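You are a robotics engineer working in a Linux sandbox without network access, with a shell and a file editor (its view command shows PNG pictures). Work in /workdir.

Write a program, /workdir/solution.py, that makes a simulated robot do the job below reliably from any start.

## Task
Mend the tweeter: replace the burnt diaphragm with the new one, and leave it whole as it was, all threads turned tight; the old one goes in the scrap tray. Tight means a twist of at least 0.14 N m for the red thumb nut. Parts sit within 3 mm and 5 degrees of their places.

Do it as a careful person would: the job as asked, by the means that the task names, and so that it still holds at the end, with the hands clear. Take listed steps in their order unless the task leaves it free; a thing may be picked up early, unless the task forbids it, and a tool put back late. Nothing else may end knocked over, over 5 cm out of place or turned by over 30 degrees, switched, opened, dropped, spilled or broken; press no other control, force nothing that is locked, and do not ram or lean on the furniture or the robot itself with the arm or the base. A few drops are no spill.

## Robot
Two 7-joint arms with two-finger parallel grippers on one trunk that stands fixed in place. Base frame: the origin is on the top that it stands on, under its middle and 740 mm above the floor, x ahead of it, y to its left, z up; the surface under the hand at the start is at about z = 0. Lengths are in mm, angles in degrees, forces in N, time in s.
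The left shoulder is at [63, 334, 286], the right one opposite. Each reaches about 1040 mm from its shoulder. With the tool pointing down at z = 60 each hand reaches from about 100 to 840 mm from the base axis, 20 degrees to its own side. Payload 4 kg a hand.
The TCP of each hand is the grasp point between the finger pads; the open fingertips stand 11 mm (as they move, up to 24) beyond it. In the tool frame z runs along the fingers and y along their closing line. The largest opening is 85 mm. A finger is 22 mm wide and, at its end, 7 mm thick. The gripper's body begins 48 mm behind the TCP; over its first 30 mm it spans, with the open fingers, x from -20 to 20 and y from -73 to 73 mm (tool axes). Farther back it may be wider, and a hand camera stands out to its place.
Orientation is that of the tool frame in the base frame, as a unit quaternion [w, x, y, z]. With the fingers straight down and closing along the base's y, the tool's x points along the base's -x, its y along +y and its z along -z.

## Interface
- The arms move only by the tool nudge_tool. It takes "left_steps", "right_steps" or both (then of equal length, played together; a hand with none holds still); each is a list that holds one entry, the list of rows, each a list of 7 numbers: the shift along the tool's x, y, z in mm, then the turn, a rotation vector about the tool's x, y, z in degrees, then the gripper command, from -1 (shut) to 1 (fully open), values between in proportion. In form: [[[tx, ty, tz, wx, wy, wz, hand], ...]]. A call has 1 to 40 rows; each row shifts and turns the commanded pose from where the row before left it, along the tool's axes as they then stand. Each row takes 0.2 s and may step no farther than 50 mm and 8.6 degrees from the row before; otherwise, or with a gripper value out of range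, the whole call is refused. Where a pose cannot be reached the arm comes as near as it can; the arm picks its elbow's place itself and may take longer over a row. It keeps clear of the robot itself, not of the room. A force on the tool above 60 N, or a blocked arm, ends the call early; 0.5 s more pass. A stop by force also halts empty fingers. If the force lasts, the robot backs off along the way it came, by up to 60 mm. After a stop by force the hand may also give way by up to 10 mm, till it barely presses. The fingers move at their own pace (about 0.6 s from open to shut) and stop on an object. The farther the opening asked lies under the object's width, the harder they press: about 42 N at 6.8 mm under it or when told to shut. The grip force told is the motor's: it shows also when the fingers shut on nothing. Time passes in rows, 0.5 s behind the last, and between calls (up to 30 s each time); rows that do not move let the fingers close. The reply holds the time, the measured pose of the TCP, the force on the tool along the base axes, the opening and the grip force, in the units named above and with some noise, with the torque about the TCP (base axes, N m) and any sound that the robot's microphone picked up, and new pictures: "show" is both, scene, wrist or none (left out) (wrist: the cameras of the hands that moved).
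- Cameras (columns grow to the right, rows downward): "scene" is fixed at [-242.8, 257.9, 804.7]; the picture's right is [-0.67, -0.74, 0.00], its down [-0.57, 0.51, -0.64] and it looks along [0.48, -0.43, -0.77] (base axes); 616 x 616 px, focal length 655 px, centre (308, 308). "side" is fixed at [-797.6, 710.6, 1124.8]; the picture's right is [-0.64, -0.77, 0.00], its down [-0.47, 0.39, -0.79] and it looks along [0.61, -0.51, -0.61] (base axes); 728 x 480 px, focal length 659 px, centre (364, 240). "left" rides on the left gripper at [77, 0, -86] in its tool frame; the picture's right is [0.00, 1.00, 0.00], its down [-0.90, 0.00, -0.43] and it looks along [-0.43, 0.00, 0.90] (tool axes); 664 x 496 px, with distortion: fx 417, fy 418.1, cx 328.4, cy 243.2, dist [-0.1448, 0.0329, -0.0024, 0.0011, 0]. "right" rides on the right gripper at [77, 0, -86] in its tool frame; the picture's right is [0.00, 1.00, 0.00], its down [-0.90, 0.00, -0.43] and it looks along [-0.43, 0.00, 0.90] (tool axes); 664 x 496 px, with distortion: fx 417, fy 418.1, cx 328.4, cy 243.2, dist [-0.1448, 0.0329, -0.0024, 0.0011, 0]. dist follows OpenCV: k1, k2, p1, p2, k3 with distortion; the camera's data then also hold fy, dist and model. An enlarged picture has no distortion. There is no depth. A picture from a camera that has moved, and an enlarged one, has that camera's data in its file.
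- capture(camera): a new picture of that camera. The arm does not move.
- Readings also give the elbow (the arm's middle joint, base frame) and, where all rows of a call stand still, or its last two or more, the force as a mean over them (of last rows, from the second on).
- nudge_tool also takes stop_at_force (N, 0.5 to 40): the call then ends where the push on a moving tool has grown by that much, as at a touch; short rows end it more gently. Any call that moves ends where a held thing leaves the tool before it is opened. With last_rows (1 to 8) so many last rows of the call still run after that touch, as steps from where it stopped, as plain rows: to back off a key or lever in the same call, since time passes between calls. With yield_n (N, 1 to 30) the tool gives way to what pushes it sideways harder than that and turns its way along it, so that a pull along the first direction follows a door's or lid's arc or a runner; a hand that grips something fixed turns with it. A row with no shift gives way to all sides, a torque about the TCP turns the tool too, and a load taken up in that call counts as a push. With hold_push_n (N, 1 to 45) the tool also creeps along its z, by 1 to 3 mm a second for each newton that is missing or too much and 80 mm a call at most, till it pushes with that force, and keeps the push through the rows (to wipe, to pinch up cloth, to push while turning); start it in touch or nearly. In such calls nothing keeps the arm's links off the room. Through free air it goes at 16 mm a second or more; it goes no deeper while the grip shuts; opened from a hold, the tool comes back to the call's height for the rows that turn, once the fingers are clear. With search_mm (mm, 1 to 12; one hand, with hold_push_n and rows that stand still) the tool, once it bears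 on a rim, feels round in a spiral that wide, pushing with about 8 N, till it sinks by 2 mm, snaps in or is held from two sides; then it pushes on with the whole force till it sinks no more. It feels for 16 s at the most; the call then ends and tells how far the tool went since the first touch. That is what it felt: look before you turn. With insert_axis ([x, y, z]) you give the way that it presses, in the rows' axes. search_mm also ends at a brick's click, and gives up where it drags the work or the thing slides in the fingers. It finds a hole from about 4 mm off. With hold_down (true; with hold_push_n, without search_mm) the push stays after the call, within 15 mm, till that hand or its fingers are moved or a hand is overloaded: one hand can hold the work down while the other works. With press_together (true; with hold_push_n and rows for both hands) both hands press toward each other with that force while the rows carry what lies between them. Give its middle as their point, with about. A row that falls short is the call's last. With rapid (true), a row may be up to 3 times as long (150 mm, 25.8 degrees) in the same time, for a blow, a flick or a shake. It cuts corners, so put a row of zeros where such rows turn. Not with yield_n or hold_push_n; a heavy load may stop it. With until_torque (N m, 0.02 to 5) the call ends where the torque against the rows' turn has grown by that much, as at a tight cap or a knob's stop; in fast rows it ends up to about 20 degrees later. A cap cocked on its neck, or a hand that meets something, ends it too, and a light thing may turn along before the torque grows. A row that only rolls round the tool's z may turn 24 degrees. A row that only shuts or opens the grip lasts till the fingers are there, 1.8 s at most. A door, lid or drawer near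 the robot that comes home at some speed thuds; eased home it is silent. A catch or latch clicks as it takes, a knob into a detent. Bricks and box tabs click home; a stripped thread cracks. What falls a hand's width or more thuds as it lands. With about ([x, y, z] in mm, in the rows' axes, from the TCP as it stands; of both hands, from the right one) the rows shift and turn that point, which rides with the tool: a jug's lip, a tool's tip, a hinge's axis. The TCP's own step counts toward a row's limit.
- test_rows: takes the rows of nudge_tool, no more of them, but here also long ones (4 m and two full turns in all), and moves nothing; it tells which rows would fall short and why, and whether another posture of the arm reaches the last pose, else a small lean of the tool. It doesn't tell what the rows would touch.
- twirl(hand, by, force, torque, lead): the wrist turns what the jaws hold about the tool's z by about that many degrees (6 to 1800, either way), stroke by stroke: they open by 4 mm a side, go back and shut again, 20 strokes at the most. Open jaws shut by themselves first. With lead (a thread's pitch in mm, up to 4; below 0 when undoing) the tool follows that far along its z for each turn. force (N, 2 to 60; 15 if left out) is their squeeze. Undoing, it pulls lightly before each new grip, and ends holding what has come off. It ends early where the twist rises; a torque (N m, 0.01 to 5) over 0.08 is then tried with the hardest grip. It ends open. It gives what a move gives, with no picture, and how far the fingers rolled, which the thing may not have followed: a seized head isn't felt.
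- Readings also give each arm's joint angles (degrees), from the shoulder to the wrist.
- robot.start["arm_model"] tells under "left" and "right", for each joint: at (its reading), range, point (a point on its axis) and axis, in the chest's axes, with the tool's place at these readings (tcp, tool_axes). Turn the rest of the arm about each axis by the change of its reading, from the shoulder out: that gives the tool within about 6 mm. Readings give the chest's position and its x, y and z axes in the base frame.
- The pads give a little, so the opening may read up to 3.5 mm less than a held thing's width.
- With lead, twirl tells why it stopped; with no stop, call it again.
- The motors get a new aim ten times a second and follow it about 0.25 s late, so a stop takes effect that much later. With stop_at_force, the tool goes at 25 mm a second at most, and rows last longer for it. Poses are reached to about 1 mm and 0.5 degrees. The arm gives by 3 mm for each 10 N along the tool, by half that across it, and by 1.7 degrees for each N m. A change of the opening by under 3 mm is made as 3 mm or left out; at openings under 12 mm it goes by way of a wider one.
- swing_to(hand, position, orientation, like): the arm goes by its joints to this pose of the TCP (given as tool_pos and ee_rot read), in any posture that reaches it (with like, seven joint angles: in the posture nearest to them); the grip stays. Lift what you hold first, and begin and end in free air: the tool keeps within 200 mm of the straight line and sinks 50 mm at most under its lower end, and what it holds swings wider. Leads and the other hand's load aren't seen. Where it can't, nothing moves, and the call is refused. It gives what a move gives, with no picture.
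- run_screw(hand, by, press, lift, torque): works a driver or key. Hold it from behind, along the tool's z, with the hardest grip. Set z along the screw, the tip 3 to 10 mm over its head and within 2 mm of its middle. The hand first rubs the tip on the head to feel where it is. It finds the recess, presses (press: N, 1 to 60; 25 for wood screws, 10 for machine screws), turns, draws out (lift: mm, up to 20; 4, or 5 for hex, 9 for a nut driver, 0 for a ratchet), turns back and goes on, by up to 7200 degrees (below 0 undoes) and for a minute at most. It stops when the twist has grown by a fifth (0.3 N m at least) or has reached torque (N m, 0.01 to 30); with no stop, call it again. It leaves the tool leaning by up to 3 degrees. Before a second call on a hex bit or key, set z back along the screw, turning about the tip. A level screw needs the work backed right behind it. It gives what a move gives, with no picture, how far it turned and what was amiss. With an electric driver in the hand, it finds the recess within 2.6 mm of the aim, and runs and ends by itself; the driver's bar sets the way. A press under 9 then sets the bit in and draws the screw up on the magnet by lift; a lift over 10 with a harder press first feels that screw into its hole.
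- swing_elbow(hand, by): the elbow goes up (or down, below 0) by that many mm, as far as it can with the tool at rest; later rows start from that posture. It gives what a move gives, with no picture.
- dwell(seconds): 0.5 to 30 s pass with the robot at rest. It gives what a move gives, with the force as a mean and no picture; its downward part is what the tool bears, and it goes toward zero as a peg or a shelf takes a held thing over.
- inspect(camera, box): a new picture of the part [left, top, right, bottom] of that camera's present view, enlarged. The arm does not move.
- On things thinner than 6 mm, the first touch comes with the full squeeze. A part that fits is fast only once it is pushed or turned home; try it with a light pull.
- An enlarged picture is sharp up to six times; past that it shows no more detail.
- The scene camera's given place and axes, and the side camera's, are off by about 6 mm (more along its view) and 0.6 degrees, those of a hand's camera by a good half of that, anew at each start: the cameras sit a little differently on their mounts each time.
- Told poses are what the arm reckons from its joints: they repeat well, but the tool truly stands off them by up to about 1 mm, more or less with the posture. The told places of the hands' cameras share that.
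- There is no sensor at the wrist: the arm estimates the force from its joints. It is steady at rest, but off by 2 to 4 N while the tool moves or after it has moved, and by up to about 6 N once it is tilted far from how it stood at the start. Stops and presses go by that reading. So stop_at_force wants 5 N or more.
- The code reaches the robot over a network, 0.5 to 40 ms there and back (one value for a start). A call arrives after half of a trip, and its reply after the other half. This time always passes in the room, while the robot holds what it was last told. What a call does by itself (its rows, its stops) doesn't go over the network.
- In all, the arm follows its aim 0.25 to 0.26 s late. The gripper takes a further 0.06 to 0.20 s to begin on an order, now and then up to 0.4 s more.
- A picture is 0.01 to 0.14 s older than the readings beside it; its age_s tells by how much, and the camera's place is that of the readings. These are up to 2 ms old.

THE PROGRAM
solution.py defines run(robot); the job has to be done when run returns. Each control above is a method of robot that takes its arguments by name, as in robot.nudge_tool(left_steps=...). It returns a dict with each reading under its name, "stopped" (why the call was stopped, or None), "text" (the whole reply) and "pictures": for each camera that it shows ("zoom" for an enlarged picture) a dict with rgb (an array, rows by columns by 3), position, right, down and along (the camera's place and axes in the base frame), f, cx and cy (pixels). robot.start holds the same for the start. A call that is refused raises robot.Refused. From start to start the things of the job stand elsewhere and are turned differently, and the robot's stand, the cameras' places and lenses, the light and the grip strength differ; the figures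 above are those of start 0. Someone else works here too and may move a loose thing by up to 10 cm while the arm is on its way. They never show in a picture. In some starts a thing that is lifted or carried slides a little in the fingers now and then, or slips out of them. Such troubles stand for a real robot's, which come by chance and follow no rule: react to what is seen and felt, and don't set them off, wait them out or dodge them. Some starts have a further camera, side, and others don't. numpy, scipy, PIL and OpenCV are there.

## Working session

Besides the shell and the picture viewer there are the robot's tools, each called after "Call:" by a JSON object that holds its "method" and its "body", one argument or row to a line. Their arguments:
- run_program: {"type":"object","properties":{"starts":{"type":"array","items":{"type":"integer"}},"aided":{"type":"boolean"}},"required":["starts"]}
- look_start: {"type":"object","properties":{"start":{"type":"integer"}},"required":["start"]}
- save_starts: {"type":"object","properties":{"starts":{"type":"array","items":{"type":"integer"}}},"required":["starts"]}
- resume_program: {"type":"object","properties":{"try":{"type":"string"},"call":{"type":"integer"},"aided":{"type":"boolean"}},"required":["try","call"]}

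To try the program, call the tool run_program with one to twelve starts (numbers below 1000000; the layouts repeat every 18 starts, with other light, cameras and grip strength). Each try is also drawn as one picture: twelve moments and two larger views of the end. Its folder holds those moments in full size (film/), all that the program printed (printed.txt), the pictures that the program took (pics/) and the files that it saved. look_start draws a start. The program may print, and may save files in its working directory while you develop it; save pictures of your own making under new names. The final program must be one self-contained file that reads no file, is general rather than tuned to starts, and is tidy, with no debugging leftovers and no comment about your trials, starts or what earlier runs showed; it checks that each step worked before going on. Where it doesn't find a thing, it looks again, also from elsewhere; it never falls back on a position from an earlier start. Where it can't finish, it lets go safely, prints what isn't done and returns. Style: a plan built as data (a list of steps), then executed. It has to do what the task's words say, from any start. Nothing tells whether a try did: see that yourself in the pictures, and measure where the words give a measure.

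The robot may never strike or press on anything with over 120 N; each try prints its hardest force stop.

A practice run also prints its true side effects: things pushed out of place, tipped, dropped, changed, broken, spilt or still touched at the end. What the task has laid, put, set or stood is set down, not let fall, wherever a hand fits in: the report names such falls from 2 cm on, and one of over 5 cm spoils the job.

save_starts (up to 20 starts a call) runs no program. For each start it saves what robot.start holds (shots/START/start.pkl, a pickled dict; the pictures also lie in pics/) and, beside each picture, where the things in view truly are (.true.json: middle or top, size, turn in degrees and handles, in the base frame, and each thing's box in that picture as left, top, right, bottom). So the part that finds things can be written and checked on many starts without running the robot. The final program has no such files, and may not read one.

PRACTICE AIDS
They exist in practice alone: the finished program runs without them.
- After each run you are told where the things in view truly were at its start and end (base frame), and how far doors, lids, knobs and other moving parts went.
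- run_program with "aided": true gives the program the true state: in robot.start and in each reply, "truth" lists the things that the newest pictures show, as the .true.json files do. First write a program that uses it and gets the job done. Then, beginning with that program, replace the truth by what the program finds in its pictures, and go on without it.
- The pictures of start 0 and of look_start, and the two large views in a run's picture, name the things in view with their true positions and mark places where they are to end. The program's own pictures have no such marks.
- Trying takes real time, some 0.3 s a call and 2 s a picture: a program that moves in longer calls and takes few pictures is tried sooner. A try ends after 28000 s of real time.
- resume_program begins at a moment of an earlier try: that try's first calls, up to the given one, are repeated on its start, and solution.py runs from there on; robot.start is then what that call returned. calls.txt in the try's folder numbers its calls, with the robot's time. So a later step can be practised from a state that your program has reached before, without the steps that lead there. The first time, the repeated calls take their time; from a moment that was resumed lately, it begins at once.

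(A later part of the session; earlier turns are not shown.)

```bash
cd /workdir; cat src/e_arm.py src/f_bench.py
```

```text
# ---------------------------------------------------------------- the arms

UPPER_ARM, FOREARM, WRIST = 420.8, 314.4, 309.5
WIDEST = 85.0
DOWN = np.diag([1.0, -1.0, -1.0])


def tool_axes(azimuth, lean=0.0, up=UP):
    """Fingers against up, the camera on the side of the azimuth; a lean above 0 raises the camera."""
    return turn(tilt_vector(up)) @ turn(UP * azimuth) @ DOWN @ turn((0, lean, 0))


def azimuth_of(tool):
    return yaw_of(tool @ pose(axes=DOWN))


def rolled(tool, angle):
    return tool @ pose(axes=turn(UP * angle))


def fingertip(opening):
    """How far the fingertips stand beyond the TCP."""
    return math.sqrt(57.5 ** 2 - (opening / 2 - 5.5) ** 2) - 33


def hand_points(opening):
    """Points on the outside of the hand, in the tool's frame."""
    half, tip = opening / 2, fingertip(opening)
    finger = [(half, tip), (half + 7, tip), (half + 14, tip - 14), (half + 24, tip - 36), (half + 31, tip - 47),
              (min(half + 38, 73), -48)]
    points = [(x, side * y, z) for y, z in finger for x in (-11, 0, 11) for side in (-1, 1)]
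    points += [(x, y, -48) for x in (-20, 20) for y in (-30, 0, 30)]
    points += [(x, y, z) for x in (55, 78, 100) for y in (-22, 0, 22) for z in (-70, -115)]
    points += [(85, y, z) for y in (-45, 0, 45) for z in (-150, -200)]
    points += [radius * heading(angle) + UP * z for angle in range(0, 360, 45)
               for radius, z in ((40, -80), (46, -130), (48, -190), (48, -250), (55, -310))]
    return np.array(points, float)


class Arm:
    """One arm with its hand and camera. Rows count from the commanded pose, so that is kept as aim."""

    def __init__(self, robot, side):
        self.robot, self.side = robot, side
        self.sign = 1 if side == "right" else -1
        joints = np.array(robot.start["arm_model"][side]["point"][:2]) + robot.start["chest position"]
        self.shoulder = np.array([*joints[0, :2], joints[1, 2]])
        self.held = self.grip = None
        self.note(robot.start)
        self.aim, self.opening = self.pose, min(self.gap, WIDEST)
        self.lens = robot.start["pictures"].get(side) or robot.capture(camera=side)["pictures"][side]
        camera = View(self.lens)
        self.mount = inverse(self.pose) @ pose(camera.eye, camera.axes)
        self.fix, self.gains, self.calibrated = np.zeros(6), None, False

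    def note(self, reply):
        w, x, y, z = reply[f"{self.side}_ee_rot"]
        self.pose = pose(reply[f"{self.side}_tool_pos"], Rotation.from_quat([x, y, z, w]).as_matrix())
        self.gap, self.load = reply[f"{self.side}_finger_gap"], -reply[f"{self.side}_wrist_force"][2]
        if self.held:
            self.held.pose = self.pose @ self.grip
        return reply

    def call(self, control, **arguments):
        try:
            return getattr(self.robot, control)(**arguments)
        except self.robot.Refused as refusal:
            raise Trouble(f"{control} was refused: {refusal}") from None

    def rows(self, goals, step=30.0, swing_step=None):
        rows, here = [], self.aim
        for goal in goals:
            way = goal[:3, 3] - here[:3, 3]
            swing = Rotation.from_matrix(here[:3, :3].T @ goal[:3, :3]).as_rotvec(degrees=True)
            spin = swing_step or (23.9 if np.linalg.norm(way) + np.linalg.norm(swing[:2]) < 1e-5 else 8.0)
            count = math.ceil(max(np.linalg.norm(way) / step, np.linalg.norm(swing) / spin, 1))
            for k in range(count):
                shift = (here[:3, :3] @ turn(swing * k / count)).T @ way / count
                rows.append(np.round([*shift, *swing / count, 2 * self.opening / WIDEST - 1], 4).tolist())
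            here = goal
        return rows

    def move(self, *goals, step=30.0, touch=None):
        """Go through the poses. With touch, stop at that force, and tell whether it came."""
        rows = self.rows(goals, step)
        options = {"stop_at_force": touch} if touch else {}
        for first in range(0, len(rows), 40):
            start = self.aim
            reply = self.note(self.call("nudge_tool", **{f"{self.side}_steps": [rows[first:first + 40]]}, **options))
            for row in rows[first:first + 40]:
                self.aim = self.aim @ pose(row[:3], turn(row[3:6]))
            stopped = reply["stopped"] or ""
            touched = "row's line" in stopped
            short = "out of reach" in reply["text"]
            if touched:
                way = unit(self.aim[:3, 3] - start[:3, 3])
                self.aim = pose(start[:3, 3] + way * (way @ (self.pose[:3, 3] - start[:3, 3])), self.aim[:3, :3])
            elif stopped or short:
                self.aim = self.pose
            if self.held and self.gap < self.held.width - 4:
                part, self.held = self.held, None
                part.lost = True
                raise Trouble(f"the {part.name} slipped out of the fingers")
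            if touched:
                return True
            if stopped or short:
                raise Trouble(f"the {self.side} arm did not get there: {stopped or 'out of reach'}")
        return False

    def reaches(self, *goals):
        """Whether the arm can go through the poses without meeting a limit or the robot itself."""
        goals = goals[::-1][::math.ceil(len(goals) / 38)][::-1]
        rows = self.rows(goals, step=1000, swing_step=180)
        return "fall short" not in self.call("test_rows", **{f"{self.side}_steps": [rows]})["text"]

    def steer(self, goal, **options):
        """Move by as much as the measured pose lies off the goal, which takes out the joints' friction."""
        return self.move(pose(self.aim[:3, 3] + goal[:3, 3] - self.pose[:3, 3], goal[:3, :3]), **options)

    def rise(self, by, **options):
        return self.move(shifted(self.aim, UP * by), **options)

    def roll(self, angle, rise=0.0):
        """Turn about the tool's z, clockwise as seen from above, and rise half way."""
        middle = rolled(self.aim, angle / 2)
        lifted = [shifted(middle, UP * rise)] if rise else []
        self.move(middle, *lifted, shifted(rolled(middle, angle / 2), UP * rise))

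    def free_roll(self, tool, direction):
        """How far the tool can roll that way from this pose without the arm meeting a limit or the robot."""
        return next((angle for angle in (160, 135, 110, 85, 60, 35)
                     if self.reaches(tool, rolled(tool, direction * angle))), 0)

    def set_jaws(self, opening):
        self.opening = float(np.clip(opening, 0, WIDEST))
        self.move(self.aim)

    def swing_to(self, tool):
        """Go by the joints, into the posture with the elbow up."""
        out = apply(tool, -UP * WRIST) - self.shoulder
        span = np.linalg.norm(out)
        elbow = 180 - math.degrees(math.acos((UPPER_ARM ** 2 + FOREARM ** 2 - span ** 2) / (2 * UPPER_ARM * FOREARM)))
        shoulder = math.degrees(math.acos(out[2] / span)
                                - math.acos((UPPER_ARM ** 2 + span ** 2 - FOREARM ** 2) / (2 * UPPER_ARM * span)))
        like = [self.sign * bearing(out), shoulder, 0, elbow, 0, 180 - shoulder - elbow, self.sign * self.twist(tool)]
        x, y, z, w = Rotation.from_matrix(tool[:3, :3]).as_quat()
        reply = self.note(self.call("swing_to", hand=self.side, position=tool[:3, 3].tolist(),
                                    orientation=[float(q) for q in (w, x, y, z)], like=[float(q) for q in like]))
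        self.aim = self.pose if reply["stopped"] else tool

    def twirl(self, **arguments):
        reply = self.note(self.call("twirl", hand=self.side, **arguments))
        self.aim, self.opening = self.pose, self.gap
        return reply

    def feel_in(self):
        """Press the held part lightly on the rim that it bears on, and feel round till it sinks."""
        steps = {f"{self.side}_steps": [self.rows([self.aim])]}
        self.note(self.call("nudge_tool", **steps, hold_push_n=8, search_mm=3))
        self.aim = self.pose

    def outward(self, point):
        """The azimuth from the shoulder to that point; with the camera there, the wrist is in mid range."""
        return bearing(point - self.shoulder)

    def twist(self, tool):
        return wrap(azimuth_of(tool) - self.outward(tool[:3, 3]))

    def strain(self, tool):
        """By how much the pose lies outside the arm's easy reach."""
        out = apply(tool, -UP * WRIST) - self.shoulder
        span = np.linalg.norm(out)
        return max(0.0, 262 - span, span - 708, 200 - np.linalg.norm(out[:2]))

    def path(self, goal, bow):
        """Poses on the way to the goal, which bows forward by that much; the wrist keeps off its limits."""
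        start = self.aim
        way = goal[:3, 3] - start[:3, 3]
        twists = self.twist(start), self.twist(goal)
        slants = tilt_vector(-start[:3, 2]), tilt_vector(-goal[:3, 2])
        swing = abs(twists[1] - twists[0]) + np.linalg.norm(slants[1] - slants[0])
        poses = []
        for done in np.linspace(0, 1, 1 + math.ceil(max((np.linalg.norm(way) + 3 * bow) / 22, swing / 6.5, 1))):
            point = start[:3, 3] + done * way + heading(0) * bow * math.sin(math.pi * done)
            azimuth = self.outward(point) + twists[0] + done * (twists[1] - twists[0])
            poses.append(pose(point, turn(slants[0] + done * (slants[1] - slants[0])) @ tool_axes(azimuth)))
        return poses

    def held_lean(self):
        """The lean of the tool at which the held part stands upright."""
        return math.degrees(math.atan2(self.grip[0, 2], -self.grip[2, 2]))

    def level_axes(self, azimuth):
        """The tool's axes at which the held part stands upright."""
        return turn(-tilt_vector(tool_axes(azimuth) @ self.grip[:3, 2])) @ tool_axes(azimuth)

    def carrying(self, point, axes):
        """The tool's pose with these axes that has the held part's middle over the point, its lowest edge as high."""
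        carried, shape = pose(axes=axes) @ self.grip, self.held.shape
        middle, lowest = apply(carried, UP * shape.height / 2), apply(carried, shape.rims)[:, 2].min()
        return pose(point - (*middle[:2], lowest), axes)

    def body(self):
        """Points on the hand and on what it holds, in the tool's frame."""
        points = hand_points(self.gap)
        return np.vstack([points, apply(self.grip, self.held.shape.rims[::12])]) if self.held else points

    def camera(self, tool):
        """The camera's view at that pose of the tool, for projecting."""
        right, down, along, position = (tool @ self.mount)[:3].T
        return View({**self.lens, "position": position, "right": right, "down": down, "along": along}, self.fix)

    def look(self):
        picture = self.call("capture", camera=self.side)["pictures"][self.side]
        if self.gains is None:
            self.gains = white_balance(picture)
        return View(picture, self.fix, self.gains)

    def zoom(self, point, radius):
        camera = self.camera(self.pose)
        half = np.minimum(max(radius * camera.scale(point), 42) * np.array([4 / 3, 1]), camera.size / 2 - 2)
        middle = np.clip(camera.project(point), half, camera.size - half)
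        corners = [int(k) for k in (*(middle - half), *(middle + half))]
        picture = self.call("inspect", camera=self.side, box=corners)["pictures"]["zoom"]
        return View(picture, self.fix, np.ones(3) if self.gains is None else self.gains)


# ---------------------------------------------------------------- the bench

TALLEST = 270.0


def distance_in(mask):
    """How far each cell lies inside the mask."""
    return cv2.distanceTransform(mask.astype(np.uint8), cv2.DIST_L2, 5).clip(0, 1000) * CELL


def grown(heights, by):
    return cv2.dilate(heights, band(0, by).astype(np.uint8))


class Bench:
    """What is known of the table top and of the things on it. Ground not seen as bare counts as tall."""

    def __init__(self, shoulders):
        self.parts = make_parts()
        self.tweeter = self.tray = None
        self.tweeter_lost = False
        self.bare = np.zeros(CELLS.shape[:2], bool)
        self.low = np.zeros(CELLS.shape[:2], bool)
        self.robot = np.zeros(CELLS.shape[:2], np.float32)
        for middle, radius, height in [((0, 0), 80, 125), ((0, 0), 40, 900)] + [(s, 65, 900) for s in shoulders]:
            self.robot[within(middle, radius)] = height

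    def add(self, view, point, reach):
        """Note the ground that the view shows round the point."""
        near = within(point, reach)
        self.bare |= near & (from_above(view, "table", 0) > 0.5)
        self.low |= near & (from_above(view, "slate", 8) > 0.5)

    def seat_of(self, part):
        return self.tweeter @ upright(part.seat[0], 0, part.seat[1])

    def put_tweeter(self, place):
        """Note where the tweeter stands, and with it all that sits on it."""
        old, self.tweeter, self.tweeter_lost = self.tweeter, levelled(place, 0), False
        for part in self.parts.values():
            if part.seated:
                part.pose = self.seat_of(part) if old is None else self.tweeter @ inverse(old) @ part.pose

    def assembly(self):
        seated = [part for part in self.parts.values() if part.seated]
        return Shape("any", *MAGNET.columns, *(c for part in seated for c in part.shape.columns_at(*part.seat)))

    def solids(self, but=()):
        """The (shape, pose) pairs of the magnet and of the parts whose place is known."""
        parts = [(p.shape, p.pose) for p in self.parts.values() if p.pose is not None and not p.lost and p not in but]
        return parts + ([] if self.tweeter is None else [(MAGNET, self.tweeter)])

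    def screened(self, point, eye):
        """How much of what lies closely round the point the magnet hides from the eye."""
        if self.tweeter is None:
            return 0.0
        back = inverse(self.tweeter)
        return MAGNET.hides(apply(back, point + grid(10, 10)), apply(back, eye)).mean()

    def tray_edge(self):
        """How far each cell lies outside the tray."""
        local = (CELLS - self.tray[:2, 3]) @ self.tray[:2, :2]
        return (abs(local) - TRAY_SIZE[:2] / 2).max(-1)

    def ground(self):
        """The cells that bear nothing tall: the broad stretches of table seen so far, with the things known on them."""
        for shape, place in self.solids():
            self.low |= within(place[:2, 3], shape.radius + (35 if shape is MAGNET else 15))
        if self.tray is not None:
            self.low |= self.tray_edge() < 15
        seen = (self.bare | self.low).astype(np.uint8)
        for operation, radius in ((cv2.MORPH_CLOSE, 4.5), (cv2.MORPH_OPEN, 13)):
            seen = cv2.morphologyEx(seen, operation, band(0, radius).astype(np.uint8))
        _, labels, sizes, _ = cv2.connectedComponentsWithStats(seen)
        return (labels > 0) & (sizes[labels, cv2.CC_STAT_AREA] > (220 / CELL) ** 2)

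    def heights(self, but=()):
        return np.maximum(np.clip(3 * (distance_in(~self.ground()) - 6), 0, TALLEST), self.known_heights(but))

    def known_heights(self, but=()):
        heights = np.zeros(CELLS.shape[:2], np.float32)
        if self.tray is not None:
            edge = self.tray_edge()
            heights[edge < 0] = np.where(edge[edge < 0] > -6, TRAY_SIZE[2], 4)
        for shape, place in self.solids(but):
            slope = math.sin(math.radians(tilt(place)))
            for x, z0, z1, _, outer in shape.layers:
                ends = apply(place, [(x, 0, z0), (x, 0, z1)])
                spot = within(ends.mean(0), outer + slope * (z1 - z0) / 2)
                heights[spot] = np.maximum(heights[spot], ends[:, 2].max() + slope * outer)
        if self.tweeter_lost:
            heights = np.maximum(heights, 95 * within(self.tweeter[:2, 3], MAGNET.radius + 100))
        return heights

    def crowding(self, but=()):
        """A function that tells how badly some points run into, or come close to, what stands on the table."""
        tight = np.maximum(self.heights(but), self.robot)
        loose = [grown(tight, by) for by in (5, 14)]

        def crowding(points):
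            cells, total = cell_of(points), 0.0
            for heights, weight in zip([tight] + loose, (8.0, 2.0, 0.6)):
                depths = np.clip(heights[cells] + 0.5 - points[:, 2], 0, 30)
                total += weight * (depths.max() + 0.05 * depths.sum())
            return total
        return crowding

    def free_spots(self, room, but=()):
        """Bare spots with that much room round them, the handiest first."""
        clear = cv2.morphologyEx(self.bare.astype(np.uint8), cv2.MORPH_CLOSE, np.ones((3, 3))) > 0
        space = distance_in(clear & (self.heights(but) + grown(self.robot, 90) == 0))
        margin = np.minimum(distance_in(self.ground()), 110)
        distance = np.linalg.norm(CELLS - self.tweeter[:2, 3], axis=-1)
        cost = distance - 0.8 * margin + 6 * np.maximum(room + 12 - space, 0)
        fits = (space >= room)[::3, ::3]
        return CELLS[::3, ::3][fits][np.argsort(cost[::3, ::3][fits])]
```

```bash
cd /workdir; sed -n 1,290p src/g_job.py
```

```text
# ---------------------------------------------------------------- moving, looking, picking and placing

HOVER = 45.0
AHEAD = np.array([350.0, 0.0, 0.0])
WORK_AREA = 430.0  # searches keep this near the tweeter, away from the furniture round the table
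FAR_VIEW, NEAR_VIEW = (440,), (185, 260, 340, 420)  # the camera's distances, the best first
LEAST_LEAN, MOST_LEAN = -32.0, 66.0
THREAD = 6.0 * 360  # the turn that takes a nut from its seat to the end of its stud; the pitch is 1 mm


class Worker:
    """The robot's basic skills. One arm works at a time while the other is parked."""

    def __init__(self, robot):
        self.robot = robot
        self.arms = [Arm(robot, "left"), Arm(robot, "right")]
        self.arm = self.main = None
        self.bench = Bench([arm.shoulder for arm in self.arms])
        self.parts = self.bench.parts
        self.swapped = False

    def arm_for(self, point):
        return min(self.arms, key=lambda arm: abs(np.linalg.norm((point - arm.shoulder)[:2]) - 430))

    def other(self, arm):
        return self.arms[arm is self.arms[0]]

    def arm_to_visit(self, point):
        """The main arm, unless the point is too far for it or too close by the other arm."""
        own, others = (np.linalg.norm((point - arm.shoulder)[:2]) for arm in (self.main, self.other(self.main)))
        return self.main if own < others or (own < 790 and others > 170) else self.other(self.main)

    def arm_to_take(self, part):
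        """The arm for the place where the part lies, unless the other one has a much better way to grasp it."""
        if part.seated:
            return self.main
        usual = self.arm_to_visit(part.middle)
        best = min(self.arms, key=lambda arm: 120 * (arm is not usual) + min(
            self.costs(arm, self.grasps(arm, part), part.opening, HOVER, [part])))
        return self.other(best) if self.swapped else best

    def use(self, arm, point):
        """Park the other arm, turned farther aside if the work lies close by it."""
        if arm is not self.arm:
            idle = self.other(arm)
            aside = 60 if np.linalg.norm((point - idle.shoulder)[:2]) < 380 else 25
            for each, azimuth, z in ((idle, -idle.sign * aside, 450), (arm, arm.sign * 25, 380)):
                each.opening = WIDEST
                goal = pose((*(each.shoulder + 300 * heading(azimuth))[:2], z), tool_axes(azimuth))
                if each is self.arm:
                    inward = each.sign * 25
                    self.travel(pose((*(each.shoulder + 330 * heading(inward))[:2], 345), tool_axes(inward)))
                each.rise(max(0.0, 345 - each.aim[2, 3]))
                each.swing_to(goal)
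            self.arm = arm
            if self.main and not arm.calibrated:
                whole = all(part.seated for part in self.parts.values() if part.shape is NUT)
                self.calibrate_on(self.bench.tweeter, NUT_PAIR if whole else self.bench.assembly())

    def calibrate_on(self, place, shape):
        """Look at the tweeter from several sides, which tells its place and the camera's true mounting."""
        arm, sightings = self.arm, []
        for twists in (None, (0,), (100, 80, 60), (-100, -80, -60)):
            top = apply(place, UP * shape.height)
            try:
                if twists:
                    self.face(top, NEAR_VIEW, twists)
                else:
                    self.overview(top)
            except OutOfReach:
                continue
            view = arm.zoom(top, 76)
            shifts = layered(grid(11, 1), unit(view.eye - top), np.arange(-12, 13, 4))
            place = sweep(shape, place, [view], shifts, range(-8, 9, 2) if not sightings else (-1, 0, 1))
            place, match = refine(shape, place, [view], (5, 5, 8, 0.5, 0.5, 3))
            sightings.append((view, place))
            arm.fix, place, miss = calibrate(sightings)
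            if match < 0.5 or miss > 6:
                arm.fix = np.zeros(6)
                return False
            if not self.main:
                self.bench.put_tweeter(place)
            self.bench.add(arm.look(), top, 450)
        arm.calibrated = len(sightings) > 2
        return arm.calibrated

    def costs(self, arm, options, opening, hover, but):
        """How unhandy each of the (tool pose, cost) options is, by the arm's reach and by the room for the hand."""
        crowding, points = self.bench.crowding(but), hand_points(opening)
        costs = []
        for tool, own in options:
            twist, strain = abs(arm.twist(tool)), max(arm.strain(tool), arm.strain(shifted(tool, UP * hover)))
            costs.append(own + 4 * strain + 0.06 * twist + 2 * max(0.0, twist - 125) + crowding(apply(tool, points)))
        return costs

    def route(self, goal, *beyond):
        """Poses that lead to the goal, just high enough to clear what stands on the way; None if there are none."""
        arm = self.arm
        points, heights = arm.body(), self.bench.heights()
        fingers = points[:, 2] > -50
        floor = np.maximum(grown(heights, 15) + 10, HOVER - 3)
        for bow in (0, 50, 110):
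            path, lifts = arm.path(goal, bow), []
            for tool in path:
                world = apply(tool, points)
                needed = np.where(fingers, floor[cell_of(world)], heights[cell_of(world)]) - world[:, 2]
                lifts.append(max(0.0, min(needed.max(), TALLEST + 50 - tool[2, 3])))
            lifts = [max(lifts[max(k - 1, 0):k + 2]) for k in range(len(lifts))]
            poses = [shifted(tool, UP * lift) for tool, lift in zip(path, lifts)]
            poses = poses[0 if lifts[0] else 1:] + ([goal] if lifts[-1] else [])
            if arm.reaches(*poses, *beyond):
                return poses
        return None

    def choose(self, options, opening, hover=0.0, but=()):
        """The handiest option that the arm can get to, and the route to where it hovers over it."""
        costs = self.costs(self.arm, options, opening, hover, but)
        tools = [options[k][0] for k in np.argsort(costs) if costs[k] < min(costs) + 100]
        for rank in (0, 1, 2, 3, 5, 7, 10, 14, 20, 28, 40):
            route = rank < len(tools) and self.route(shifted(tools[rank], UP * hover), tools[rank])
            if route:
                return tools[rank], route
        raise OutOfReach(f"the {self.arm.side} arm finds no way there")

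    def approach(self, options, opening, hover=0.0, but=()):
        tool, route = self.choose(options, opening, hover, but)
        self.arm.move(*route)
        return tool

    def travel(self, goal):
        self.approach([(goal, 0)], self.arm.opening)

    def face(self, point, distances, twists=range(-120, 121, 20), lean=0.0, first=None):
        """Aim the hand's camera at the point, from another side than the first view."""
        arm, options = self.arm, []
        outward = arm.outward(point)
        for distance, twist, slant in itertools.product(distances, twists, (0, 12, -12, 24, -24)):
            axes = tool_axes(outward + twist, lean, turn(heading(outward - 90) * slant) @ UP)
            tool = pose(point - axes @ apply(arm.mount, distance * unit(np.array([0, -0.08, 1]))), axes)
            eye = (tool @ arm.mount)[:3, 3]
            parallax = 90 if first is None else between(first.eye - point, eye - point)
            options.append((tool, 0.3 * distance + 0.4 * abs(slant) + 2 * max(0.0, 32 - parallax)
                            + 200 * self.bench.screened(point, eye)))
        if not arm.held:
            arm.opening = WIDEST
        self.approach(options, arm.opening)

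    def overview(self, point):
        self.face(np.array([*point[:2], 0.0]), FAR_VIEW, lean=25)
        return self.arm.look()

    def two_views(self, point, radius):
        """Close pictures of the point from two sides, from higher up if something tall stands by it."""
        distances = NEAR_VIEW[2:] if self.bench.heights()[within(point, 50)].max() > 120 else NEAR_VIEW
        self.face(point, distances)
        first = self.arm.zoom(point, radius)
        self.face(point, distances, first=first)
        return [first, self.arm.zoom(point, radius)]

    def fixed_views(self):
        cameras = [name for name in ("scene", "side") if name in self.robot.start["pictures"]]
        pictures = [self.robot.capture(camera=name)["pictures"][name] for name in cameras]
        return [View(picture, gains=white_balance(picture)) for picture in pictures]

    def search(self, spot, hint):
        """Yield the poses that spot sees: from over the hint, then where the fixed cameras point, then all round."""
        bench, tried = self.bench, []
        centre = AHEAD if bench.tweeter is None else bench.tweeter[:3, 3]
        middle = centre if hint is None else hint

        def at_hand(point):
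            near = np.linalg.norm((point - centre)[:2]) < WORK_AREA
            return near and point[0] > 60 and not bench.robot[cell_of(point)]

        def likeliest(views):
            sightings = [sighting for view in views for sighting in spot(view) if at_hand(sighting[1][:3, 3])]
            sightings.sort(key=lambda sighting: 0.002 * min(apart(sighting[1], pose(middle)), 200) - sighting[0])
            return [place for _, place in sightings[:4]]

        def lookouts():
            if hint is not None:
                yield hint
            yield from (place[:3, 3] for place in likeliest(self.fixed_views()))
            yield from (middle + reach * heading(angle + reach) for reach in (130, 300) for angle in range(0, 360, 72))

        for point in filter(at_hand, lookouts()):
            try:
                view = self.overview(point)
            except OutOfReach:
                continue
            for place in likeliest([view]):
                if sum(apart(place, other) < 15 for other in tried) < 2:
                    tried.append(place)
                    bench.add(view, place[:3, 3], 240)
                    yield place

    def find_tweeter_again(self):
        bench, shape, old = self.bench, self.bench.assembly(), self.bench.tweeter
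        self.use(self.main, old[:3, 3])
        for place in self.search(spot_magnet, old[:3, 3]):
            bench.put_tweeter(upright(*place[:2, 3], 0, yaw_of(old)))
            views = self.two_views(apply(place, UP * PLATE), 85)
            place = sweep(shape, bench.tweeter, views, grid(14, 0.8))
            place = sweep(shape, place, views, grid(1.6, 0.8), np.arange(-180, 180, 1.5))
            place, match = refine(shape, place, views, (3, 3, 0.5, 0, 0, 3))
            bench.put_tweeter(place if match > 0.42 else old)
            if match > 0.42:
                return
            bench.tweeter_lost = True
        bench.tweeter_lost = False
        raise Missing("the tweeter is nowhere to be seen")

    def find_tray(self, hint=None):
        for place in self.search(spot_tray, hint):
            self.bench.tray = place
            return
        raise Missing("the scrap tray is nowhere to be seen")

    def spotter(self, part):
        """A function that spots the part in a view, and no like part that is known to lie elsewhere."""
        twins = [other.pose for other in self.parts.values() if other is not part and other.shape is part.shape
                 and not other.lost]

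        def spot(view):
            ground = self.bench.ground()
            sightings = spot_part(view, part.shape, 0, ground) + [
                sighting for sighting in spot_part(view, part.shape, PLATE + 10, ground)
                if apart(sighting[1], self.bench.tweeter) < MAGNET.radius + 10]
            sights = [(twin[:3, 3], view.project(apply(twin, UP * 8))) for twin in twins]
            return [(score, place) for score, place in sightings
                    if all(np.linalg.norm(view.project(apply(place, UP * 8)) - pixel) > 12 * view.scale(at)
                           for at, pixel in sights)]
        return spot

    def examine(self, part, near):
        """Work out from two sides how the part lies near that point, if it does."""
        bench, seat = self.bench, self.bench.seat_of(part)
        point = np.array([*near[:2], min(bench.known_heights([part])[cell_of(near)], 80) + 8])
        views = self.two_views(point, part.shape.radius + 38)
        place, match = fit_lying(part.shape, point, seat, views, bench.solids(but=[part]))
        if match < 0.85 * part.match:
            return False
        if not part.shape.round and place[:3, 0] @ part.pose[:3, 0] < 0:  # its two ends look alike
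            place = place @ upright(0, 0, 0, 180)
        highest, steepest = (8, 15) if part.shape is NUT else (2, 4)
        part.seated = apart(place, seat) < 3.5 and -2 < place[2, 3] - seat[2, 3] < highest and tilt(place) < steepest
        part.pose, part.lost = place, False
        if part.seated or tilt(place) < 4:
            part.pose = levelled(place, 0 if part.heights.min() < 2 else place[2, 3])
        return True

    def find(self, part):
        """Look for the part, first where it was last known to be."""
        bench, hint = self.bench, None if part.pose is None else part.middle
        if bench.tweeter_lost:
            self.find_tweeter_again()
        spotted = (place[:3, 3] for place in self.search(self.spotter(part), hint))
        for point in itertools.chain(() if hint is None else (hint,), spotted):
            with contextlib.suppress(OutOfReach):
                self.use(self.arm_to_visit(point), point)
                if self.examine(part, point):
                    return
        raise Missing(f"the {part.name} is nowhere to be seen")

    def measure(self, part, reach=9.0):
        """Fit the part where it is believed to lie, from where the hand is. Returns None if it isn't there."""
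        view = self.arm.zoom(part.middle, part.shape.radius + reach + 6)
        others = self.bench.solids(but=[part])
        if shown_share(part.shape, part.pose, [view], others)[1] < 0.35:
            return part.pose
        yaws = (0,) if part.shape.round else range(-6, 7, 2)
        place = sweep(part.shape, part.pose, [view], grid(reach, 0.6), yaws, others)
        place, match = refine(part.shape, place, [view], (3, 3, 0.1, 0.1, 0.1, 3), others=others)
        return place if match >= part.match else None

    def grasps(self, arm, part):
        """The (tool pose, cost) options for taking the part as it lies."""
        axis, slant = part.pose[:3, 2], tilt(part.pose)
        outward, yaw = arm.outward(part.middle), yaw_of(part.pose)
        azimuths, leans, up = outward + np.arange(-135, 136, 15), (0, 8, -8, 16, -16, 24, -24, 32), UP
        low = apply(part.pose, UP * part.grip_height)
        if slant > 60 and part.shape is COVER:
            raise Trouble("the cover lies with its knob out of reach")
        if slant < 45 or part.shape is COVER:
            up = axis
            if not part.shape.round:
                azimuths = (yaw + 90, yaw - 90)
            elif part.seated:
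```

```bash
cd /workdir; sed -n 291,530p src/g_job.py
```

```text
                studs = yaw_of(self.bench.tweeter)
                azimuths = (outward,) if part.shape is NUT else (studs, studs + 180)
        else:
            low = np.array([*part.middle[:2], max(part.heights.min() + 2.5, part.middle[2] - 12)])
            if slant < 160:
                azimuths = (bearing(axis), bearing(axis) + 180)
            leans = (LEAST_LEAN, -24, -16, -8, 0, 8, 16)
        options = []
        for azimuth in azimuths:
            reverses = not (part.seated or part.shape.round) and abs(wrap(azimuth - yaw - part.side)) > 90
            for lean in (0,) if part.seated else leans:
                axes = tool_axes(azimuth, lean, up)
                pad = low + up * 11 * (math.cos(math.radians(lean)) + abs(math.sin(math.radians(lean))))
                tool = pose(pad - axes[:, 2] * (fingertip(part.width) - 11), axes)
                held_lean = math.degrees(math.atan2(axis @ axes[:, 0], -axis @ axes[:, 2]))
                beyond = max(0.0, held_lean - MOST_LEAN, LEAST_LEAN - held_lean)
                failures = sum(np.linalg.norm(axes - failed) < 0.3 for failed in part.balked)
                options.append((tool, 1.5 * (abs(lean) if up is axis else beyond) + 45 * failures + 30 * reverses))
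        return options

    def reach_for(self, part):
        """Bring the open fingers round the part, after a last look at it."""
        bench = self.bench
        for _ in range(5):
            if bench.tweeter_lost:
                self.find_tweeter_again()
            if part.lost:
                self.find(part)
            self.use(self.arm_to_take(part), part.middle)
            arm = self.arm
            arm.opening = part.opening
            tool = self.approach(self.grasps(arm, part), part.opening, HOVER, but=[part])
            place = self.measure(part)
            if place is not None and (part.seated or apart(place, part.pose) < 7):
                break
            self.doubt(part)
        else:
            raise Trouble(f"the {part.name} can't be made out")
        if part.seated:
            spin = 0 if part.shape.round else wrap(yaw_of(place) - yaw_of(bench.tweeter), 180)
            bench.put_tweeter(shifted(bench.tweeter @ upright(0, 0, 0, spin), place[:3, 3] - part.pose[:3, 3]))
        part.pose = place
        options = [option for option, _ in self.grasps(arm, part)]
        tool = min(options, key=lambda option: np.linalg.norm((option - tool)[:3, :3]))
        if arm.move(shifted(tool, UP * 7), step=5, touch=8) or arm.steer(tool, step=3.5, touch=8):
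            if arm.pose[2, 3] > tool[2, 3] + 2.5:
                part.balked += () if part.seated else (tool[:3, :3],)
                self.doubt(part)
                raise Trouble(f"the fingers met something on their way to the {part.name}")
        return tool

    def doubt(self, part):
        """Note that the part has to be looked for, or at first the tweeter that it should sit on."""
        part.doubted = part.seated and not part.doubted
        self.bench.tweeter_lost |= part.doubted
        part.seated, part.lost = part.doubted, not part.doubted

    def close_on(self, part, squeeze=7.0):
        self.arm.set_jaws(part.width - squeeze)
        if not part.width - 3.5 < self.arm.gap < part.width + 2.5:
            self.doubt(part)
            raise Trouble(f"the jaws did not close on the {part.name}")

    def hold(self, part):
        """Note that the part now goes with the hand; the jaws have centred and squared it."""
        arm = self.arm
        grip = inverse(arm.pose) @ part.pose
        middle = apply(grip, UP * part.shape.height / 2) * (1, 0, 1)
        axis = unit(grip[:3, 2] * (1, 0, 1))
        axes = turn(np.degrees(np.cross(grip[:3, 2], axis))) @ grip[:3, :3]
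        arm.held, arm.grip = part, pose(middle - axis * part.shape.height / 2, axes)
        if part.seated:
            part.side = azimuth_of(arm.pose) - yaw_of(part.pose)
        part.seated, part.balked = False, ()

    def pulls_free(self):
        """Pull on the gripped nut till it either follows or is felt to hold, and tell whether it followed."""
        arm = self.arm
        start, height = arm.aim, arm.pose[2, 3]
        for pull in (4, 6, 8):
            arm.move(pose((*start[:2, 3], height + pull), start[:3, :3]))
            followed, holds = arm.pose[2, 3] - height, arm.load > 4.5
            if followed > (3 if holds else 1.5):
                return True
            if holds:
                break
        arm.move(start)
        return False

    def stroke_ends(self, tool):
        """The least and the most twist of the wrist at that pose over a nut."""
        ends = -self.arm.free_roll(tool, 1), self.arm.free_roll(tool, -1)
        if ends[1] - ends[0] < 60:
            raise Trouble("the wrist has no room to turn the nut")
        return ends

    def regrip(self, nut, twist):
        self.arm.set_jaws(nut.width + 8)
        self.arm.roll(self.arm.twist(self.arm.aim) - twist)
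        self.close_on(nut)

    def wind_off(self, nut, tool):
        """Undo the nut stroke by stroke, and end with it between the fingers."""
        arm = self.arm
        arm.move(tool)
        least, most = self.stroke_ends(tool)
        self.close_on(nut, squeeze=nut.width)
        turned = 360 * (nut.pose[2, 3] - NUT_SEAT)
        while turned < 2 * THREAD:
            angle = most - arm.twist(arm.aim)
            if turned < THREAD:
                angle = min(angle, THREAD + 90 - turned)
            rise = np.clip(THREAD - turned, 0, angle) / 360
            arm.roll(-angle, rise)
            turned += angle
            nut.pose = shifted(nut.pose, UP * rise)
            height = arm.pose[2, 3]
            if turned > THREAD - 250 and self.pulls_free():
                nut.pose = shifted(nut.pose, UP * (arm.pose[2, 3] - height))
                return
            self.regrip(nut, least)
        raise Trouble(f"the {nut.name} doesn't come off")

    def pick(self, part):
        tool = self.reach_for(part)
        if part.seated and part.shape is NUT:
            self.wind_off(part, tool)
        else:
            self.close_on(part)
        rise = part.engagement + 6 if part.seated else 10
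        self.hold(part)
        self.arm.rise(rise, step=8)

    def check_grip(self):
        """See how the part now lies between the fingers."""
        arm, part = self.arm, self.arm.held
        place, match = fit_held(part.shape, part.pose, arm.zoom(part.middle, part.shape.radius + 10), arm.pose[:3, :3])
        if match < 0.85 * part.match:
            raise Trouble(f"the {part.name} can't be made out between the fingers")
        arm.grip, part.pose = inverse(arm.pose) @ place, place

    def lower(self, tool, beyond=4.0):
        """Sink straight down to that pose and on till something bears. Returns how far above the pose that was."""
        arm = self.arm
        if not arm.move(shifted(arm.aim, UP * (tool[2, 3] - beyond - arm.pose[2, 3])), step=2, touch=5):
            return -math.inf
        return arm.pose[2, 3] - tool[2, 3]

    def let_go(self):
        arm, part = self.arm, self.arm.held
        arm.held = None
        arm.set_jaws(part.width + 12)
        arm.rise(HOVER, step=15)
        return part

    def set_down(self, options, support):
        """Lower the held part by the handiest of the options, and let go once it rests."""
        arm, part = self.arm, self.arm.held
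        tool = self.approach(options, part.width + 12, HOVER - 2, but=[part])
        touched = arm.move(shifted(tool, UP * 8), step=5, touch=6)
        early = arm.pose[2, 3] - tool[2, 3] if touched else self.lower(tool, beyond=9)
        if not -8 < early < 12 + min(tilt(part.pose), 6):
            self.bench.bare[within(part.middle, part.shape.radius)] = False
            arm.rise(HOVER)
            raise Trouble(f"the {part.name} found no rest there")
        self.let_go()
        self.swapped = False
        place = None
        if tilt(part.pose) < 20 and abs(early) < 3:
            part.pose = levelled(part.pose, support)
            place = self.measure(part, reach=14)
        part.pose, part.lost = part.pose if place is None else place, place is None

    def spots(self, part, margin, arms, stretch=0.0):
        """The bare spots in the arms' reach that leave that margin round the part, the handiest first."""
        spots = self.bench.free_spots(part.shape.radius + margin, but=[part])
        for arm in arms:
            spots = spots[abs(np.linalg.norm(spots - arm.shoulder[:2], axis=1) - 465) < 175 + stretch]
        return spots

    def spots_for(self, part, leaning):
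        """Where to put the part. A spot is kept for the bulky cover; on a crowded table less room has to do."""
        cover, arms = self.parts["cover"], (self.arm, self.main)
        margin = 34 if leaning else 20 if part.shape is NUT else 14
        kept = self.spots(cover, 16, [self.main])[:1] if cover.seated and not cover.attempted else []
        for share_of_margin, stretch in ((1, 0), (0.7, 25), (0.4, 50), (0.15, 90)):
            spots = self.spots(part, share_of_margin * margin, arms, stretch)
            if leaning and not stretch:
                spots = spots[np.linalg.norm(spots - self.bench.tweeter[:2, 3], axis=1)
                              > MAGNET.radius + part.shape.radius + margin + 18]
            for spot in kept if stretch < 50 else []:
                spots = spots[np.linalg.norm(spots - spot, axis=1) > COVER.radius + part.shape.radius + 20]
            if len(spots):
                break
        return spots

    def set_aside(self):
        """Put the held part on a bare spot, upright or as near to that as the wrist allows."""
        arm, part = self.arm, self.arm.held
        wanted = arm.held_lean()
        lean = next((float(np.clip(angle, LEAST_LEAN, MOST_LEAN)) for angle, slack in (
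            (wanted, 28), (wanted - math.copysign(90, wanted), 6), (wrap(wanted + 180), 30))
            if LEAST_LEAN - slack <= angle <= MOST_LEAN + slack), 0.0)
        leaning = abs(lean) > 20 or abs(wanted) > 45
        spots = self.spots_for(part, leaning)
        if not len(spots):
            self.bench.add(self.overview(self.bench.tweeter[:3, 3]), self.bench.tweeter[:3, 3], 450)
            raise Trouble(f"no room to put the {part.name} down")
        points = [np.array([*spot, 0]) for spot in (spots[:300:10] if leaning else spots[:40:4])]
        twists = range(-40, 41, 20) if leaning else range(-120, 121, 20)
        self.set_down([(arm.carrying(point, tool_axes(arm.outward(point) + twist, lean)), 0.3 * rank)
                       for rank, point in enumerate(points) for twist in twists], 0)

    def recover(self, trouble):
        """After trouble: put down what is held, open the fingers and draw back."""
        arm = self.arm
        if arm is None:
            return
        self.swapped ^= isinstance(trouble, OutOfReach) and not arm.held
        for _ in range(4):
            try:
                if arm.held:
                    arm.rise(max(0.0, min(arm.held.engagement, 100 - arm.held.pose[2, 3])), step=8)
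                    self.set_aside()
                else:
                    arm.set_jaws(max(arm.opening, arm.gap + 10))
                    arm.rise(max(0.0, min(HOVER, 160 - arm.aim[2, 3])), step=15)
                return
            except Trouble as further:
                print(f"  {further}")

    def give_up(self):
        """Lower what is still held till it bears, and let go of it."""
        arm = self.arm
        if arm and arm.held:
            with contextlib.suppress(Trouble):
                arm.rise(-arm.held.heights.min() - 8, step=5, touch=5)
                self.let_go()
```

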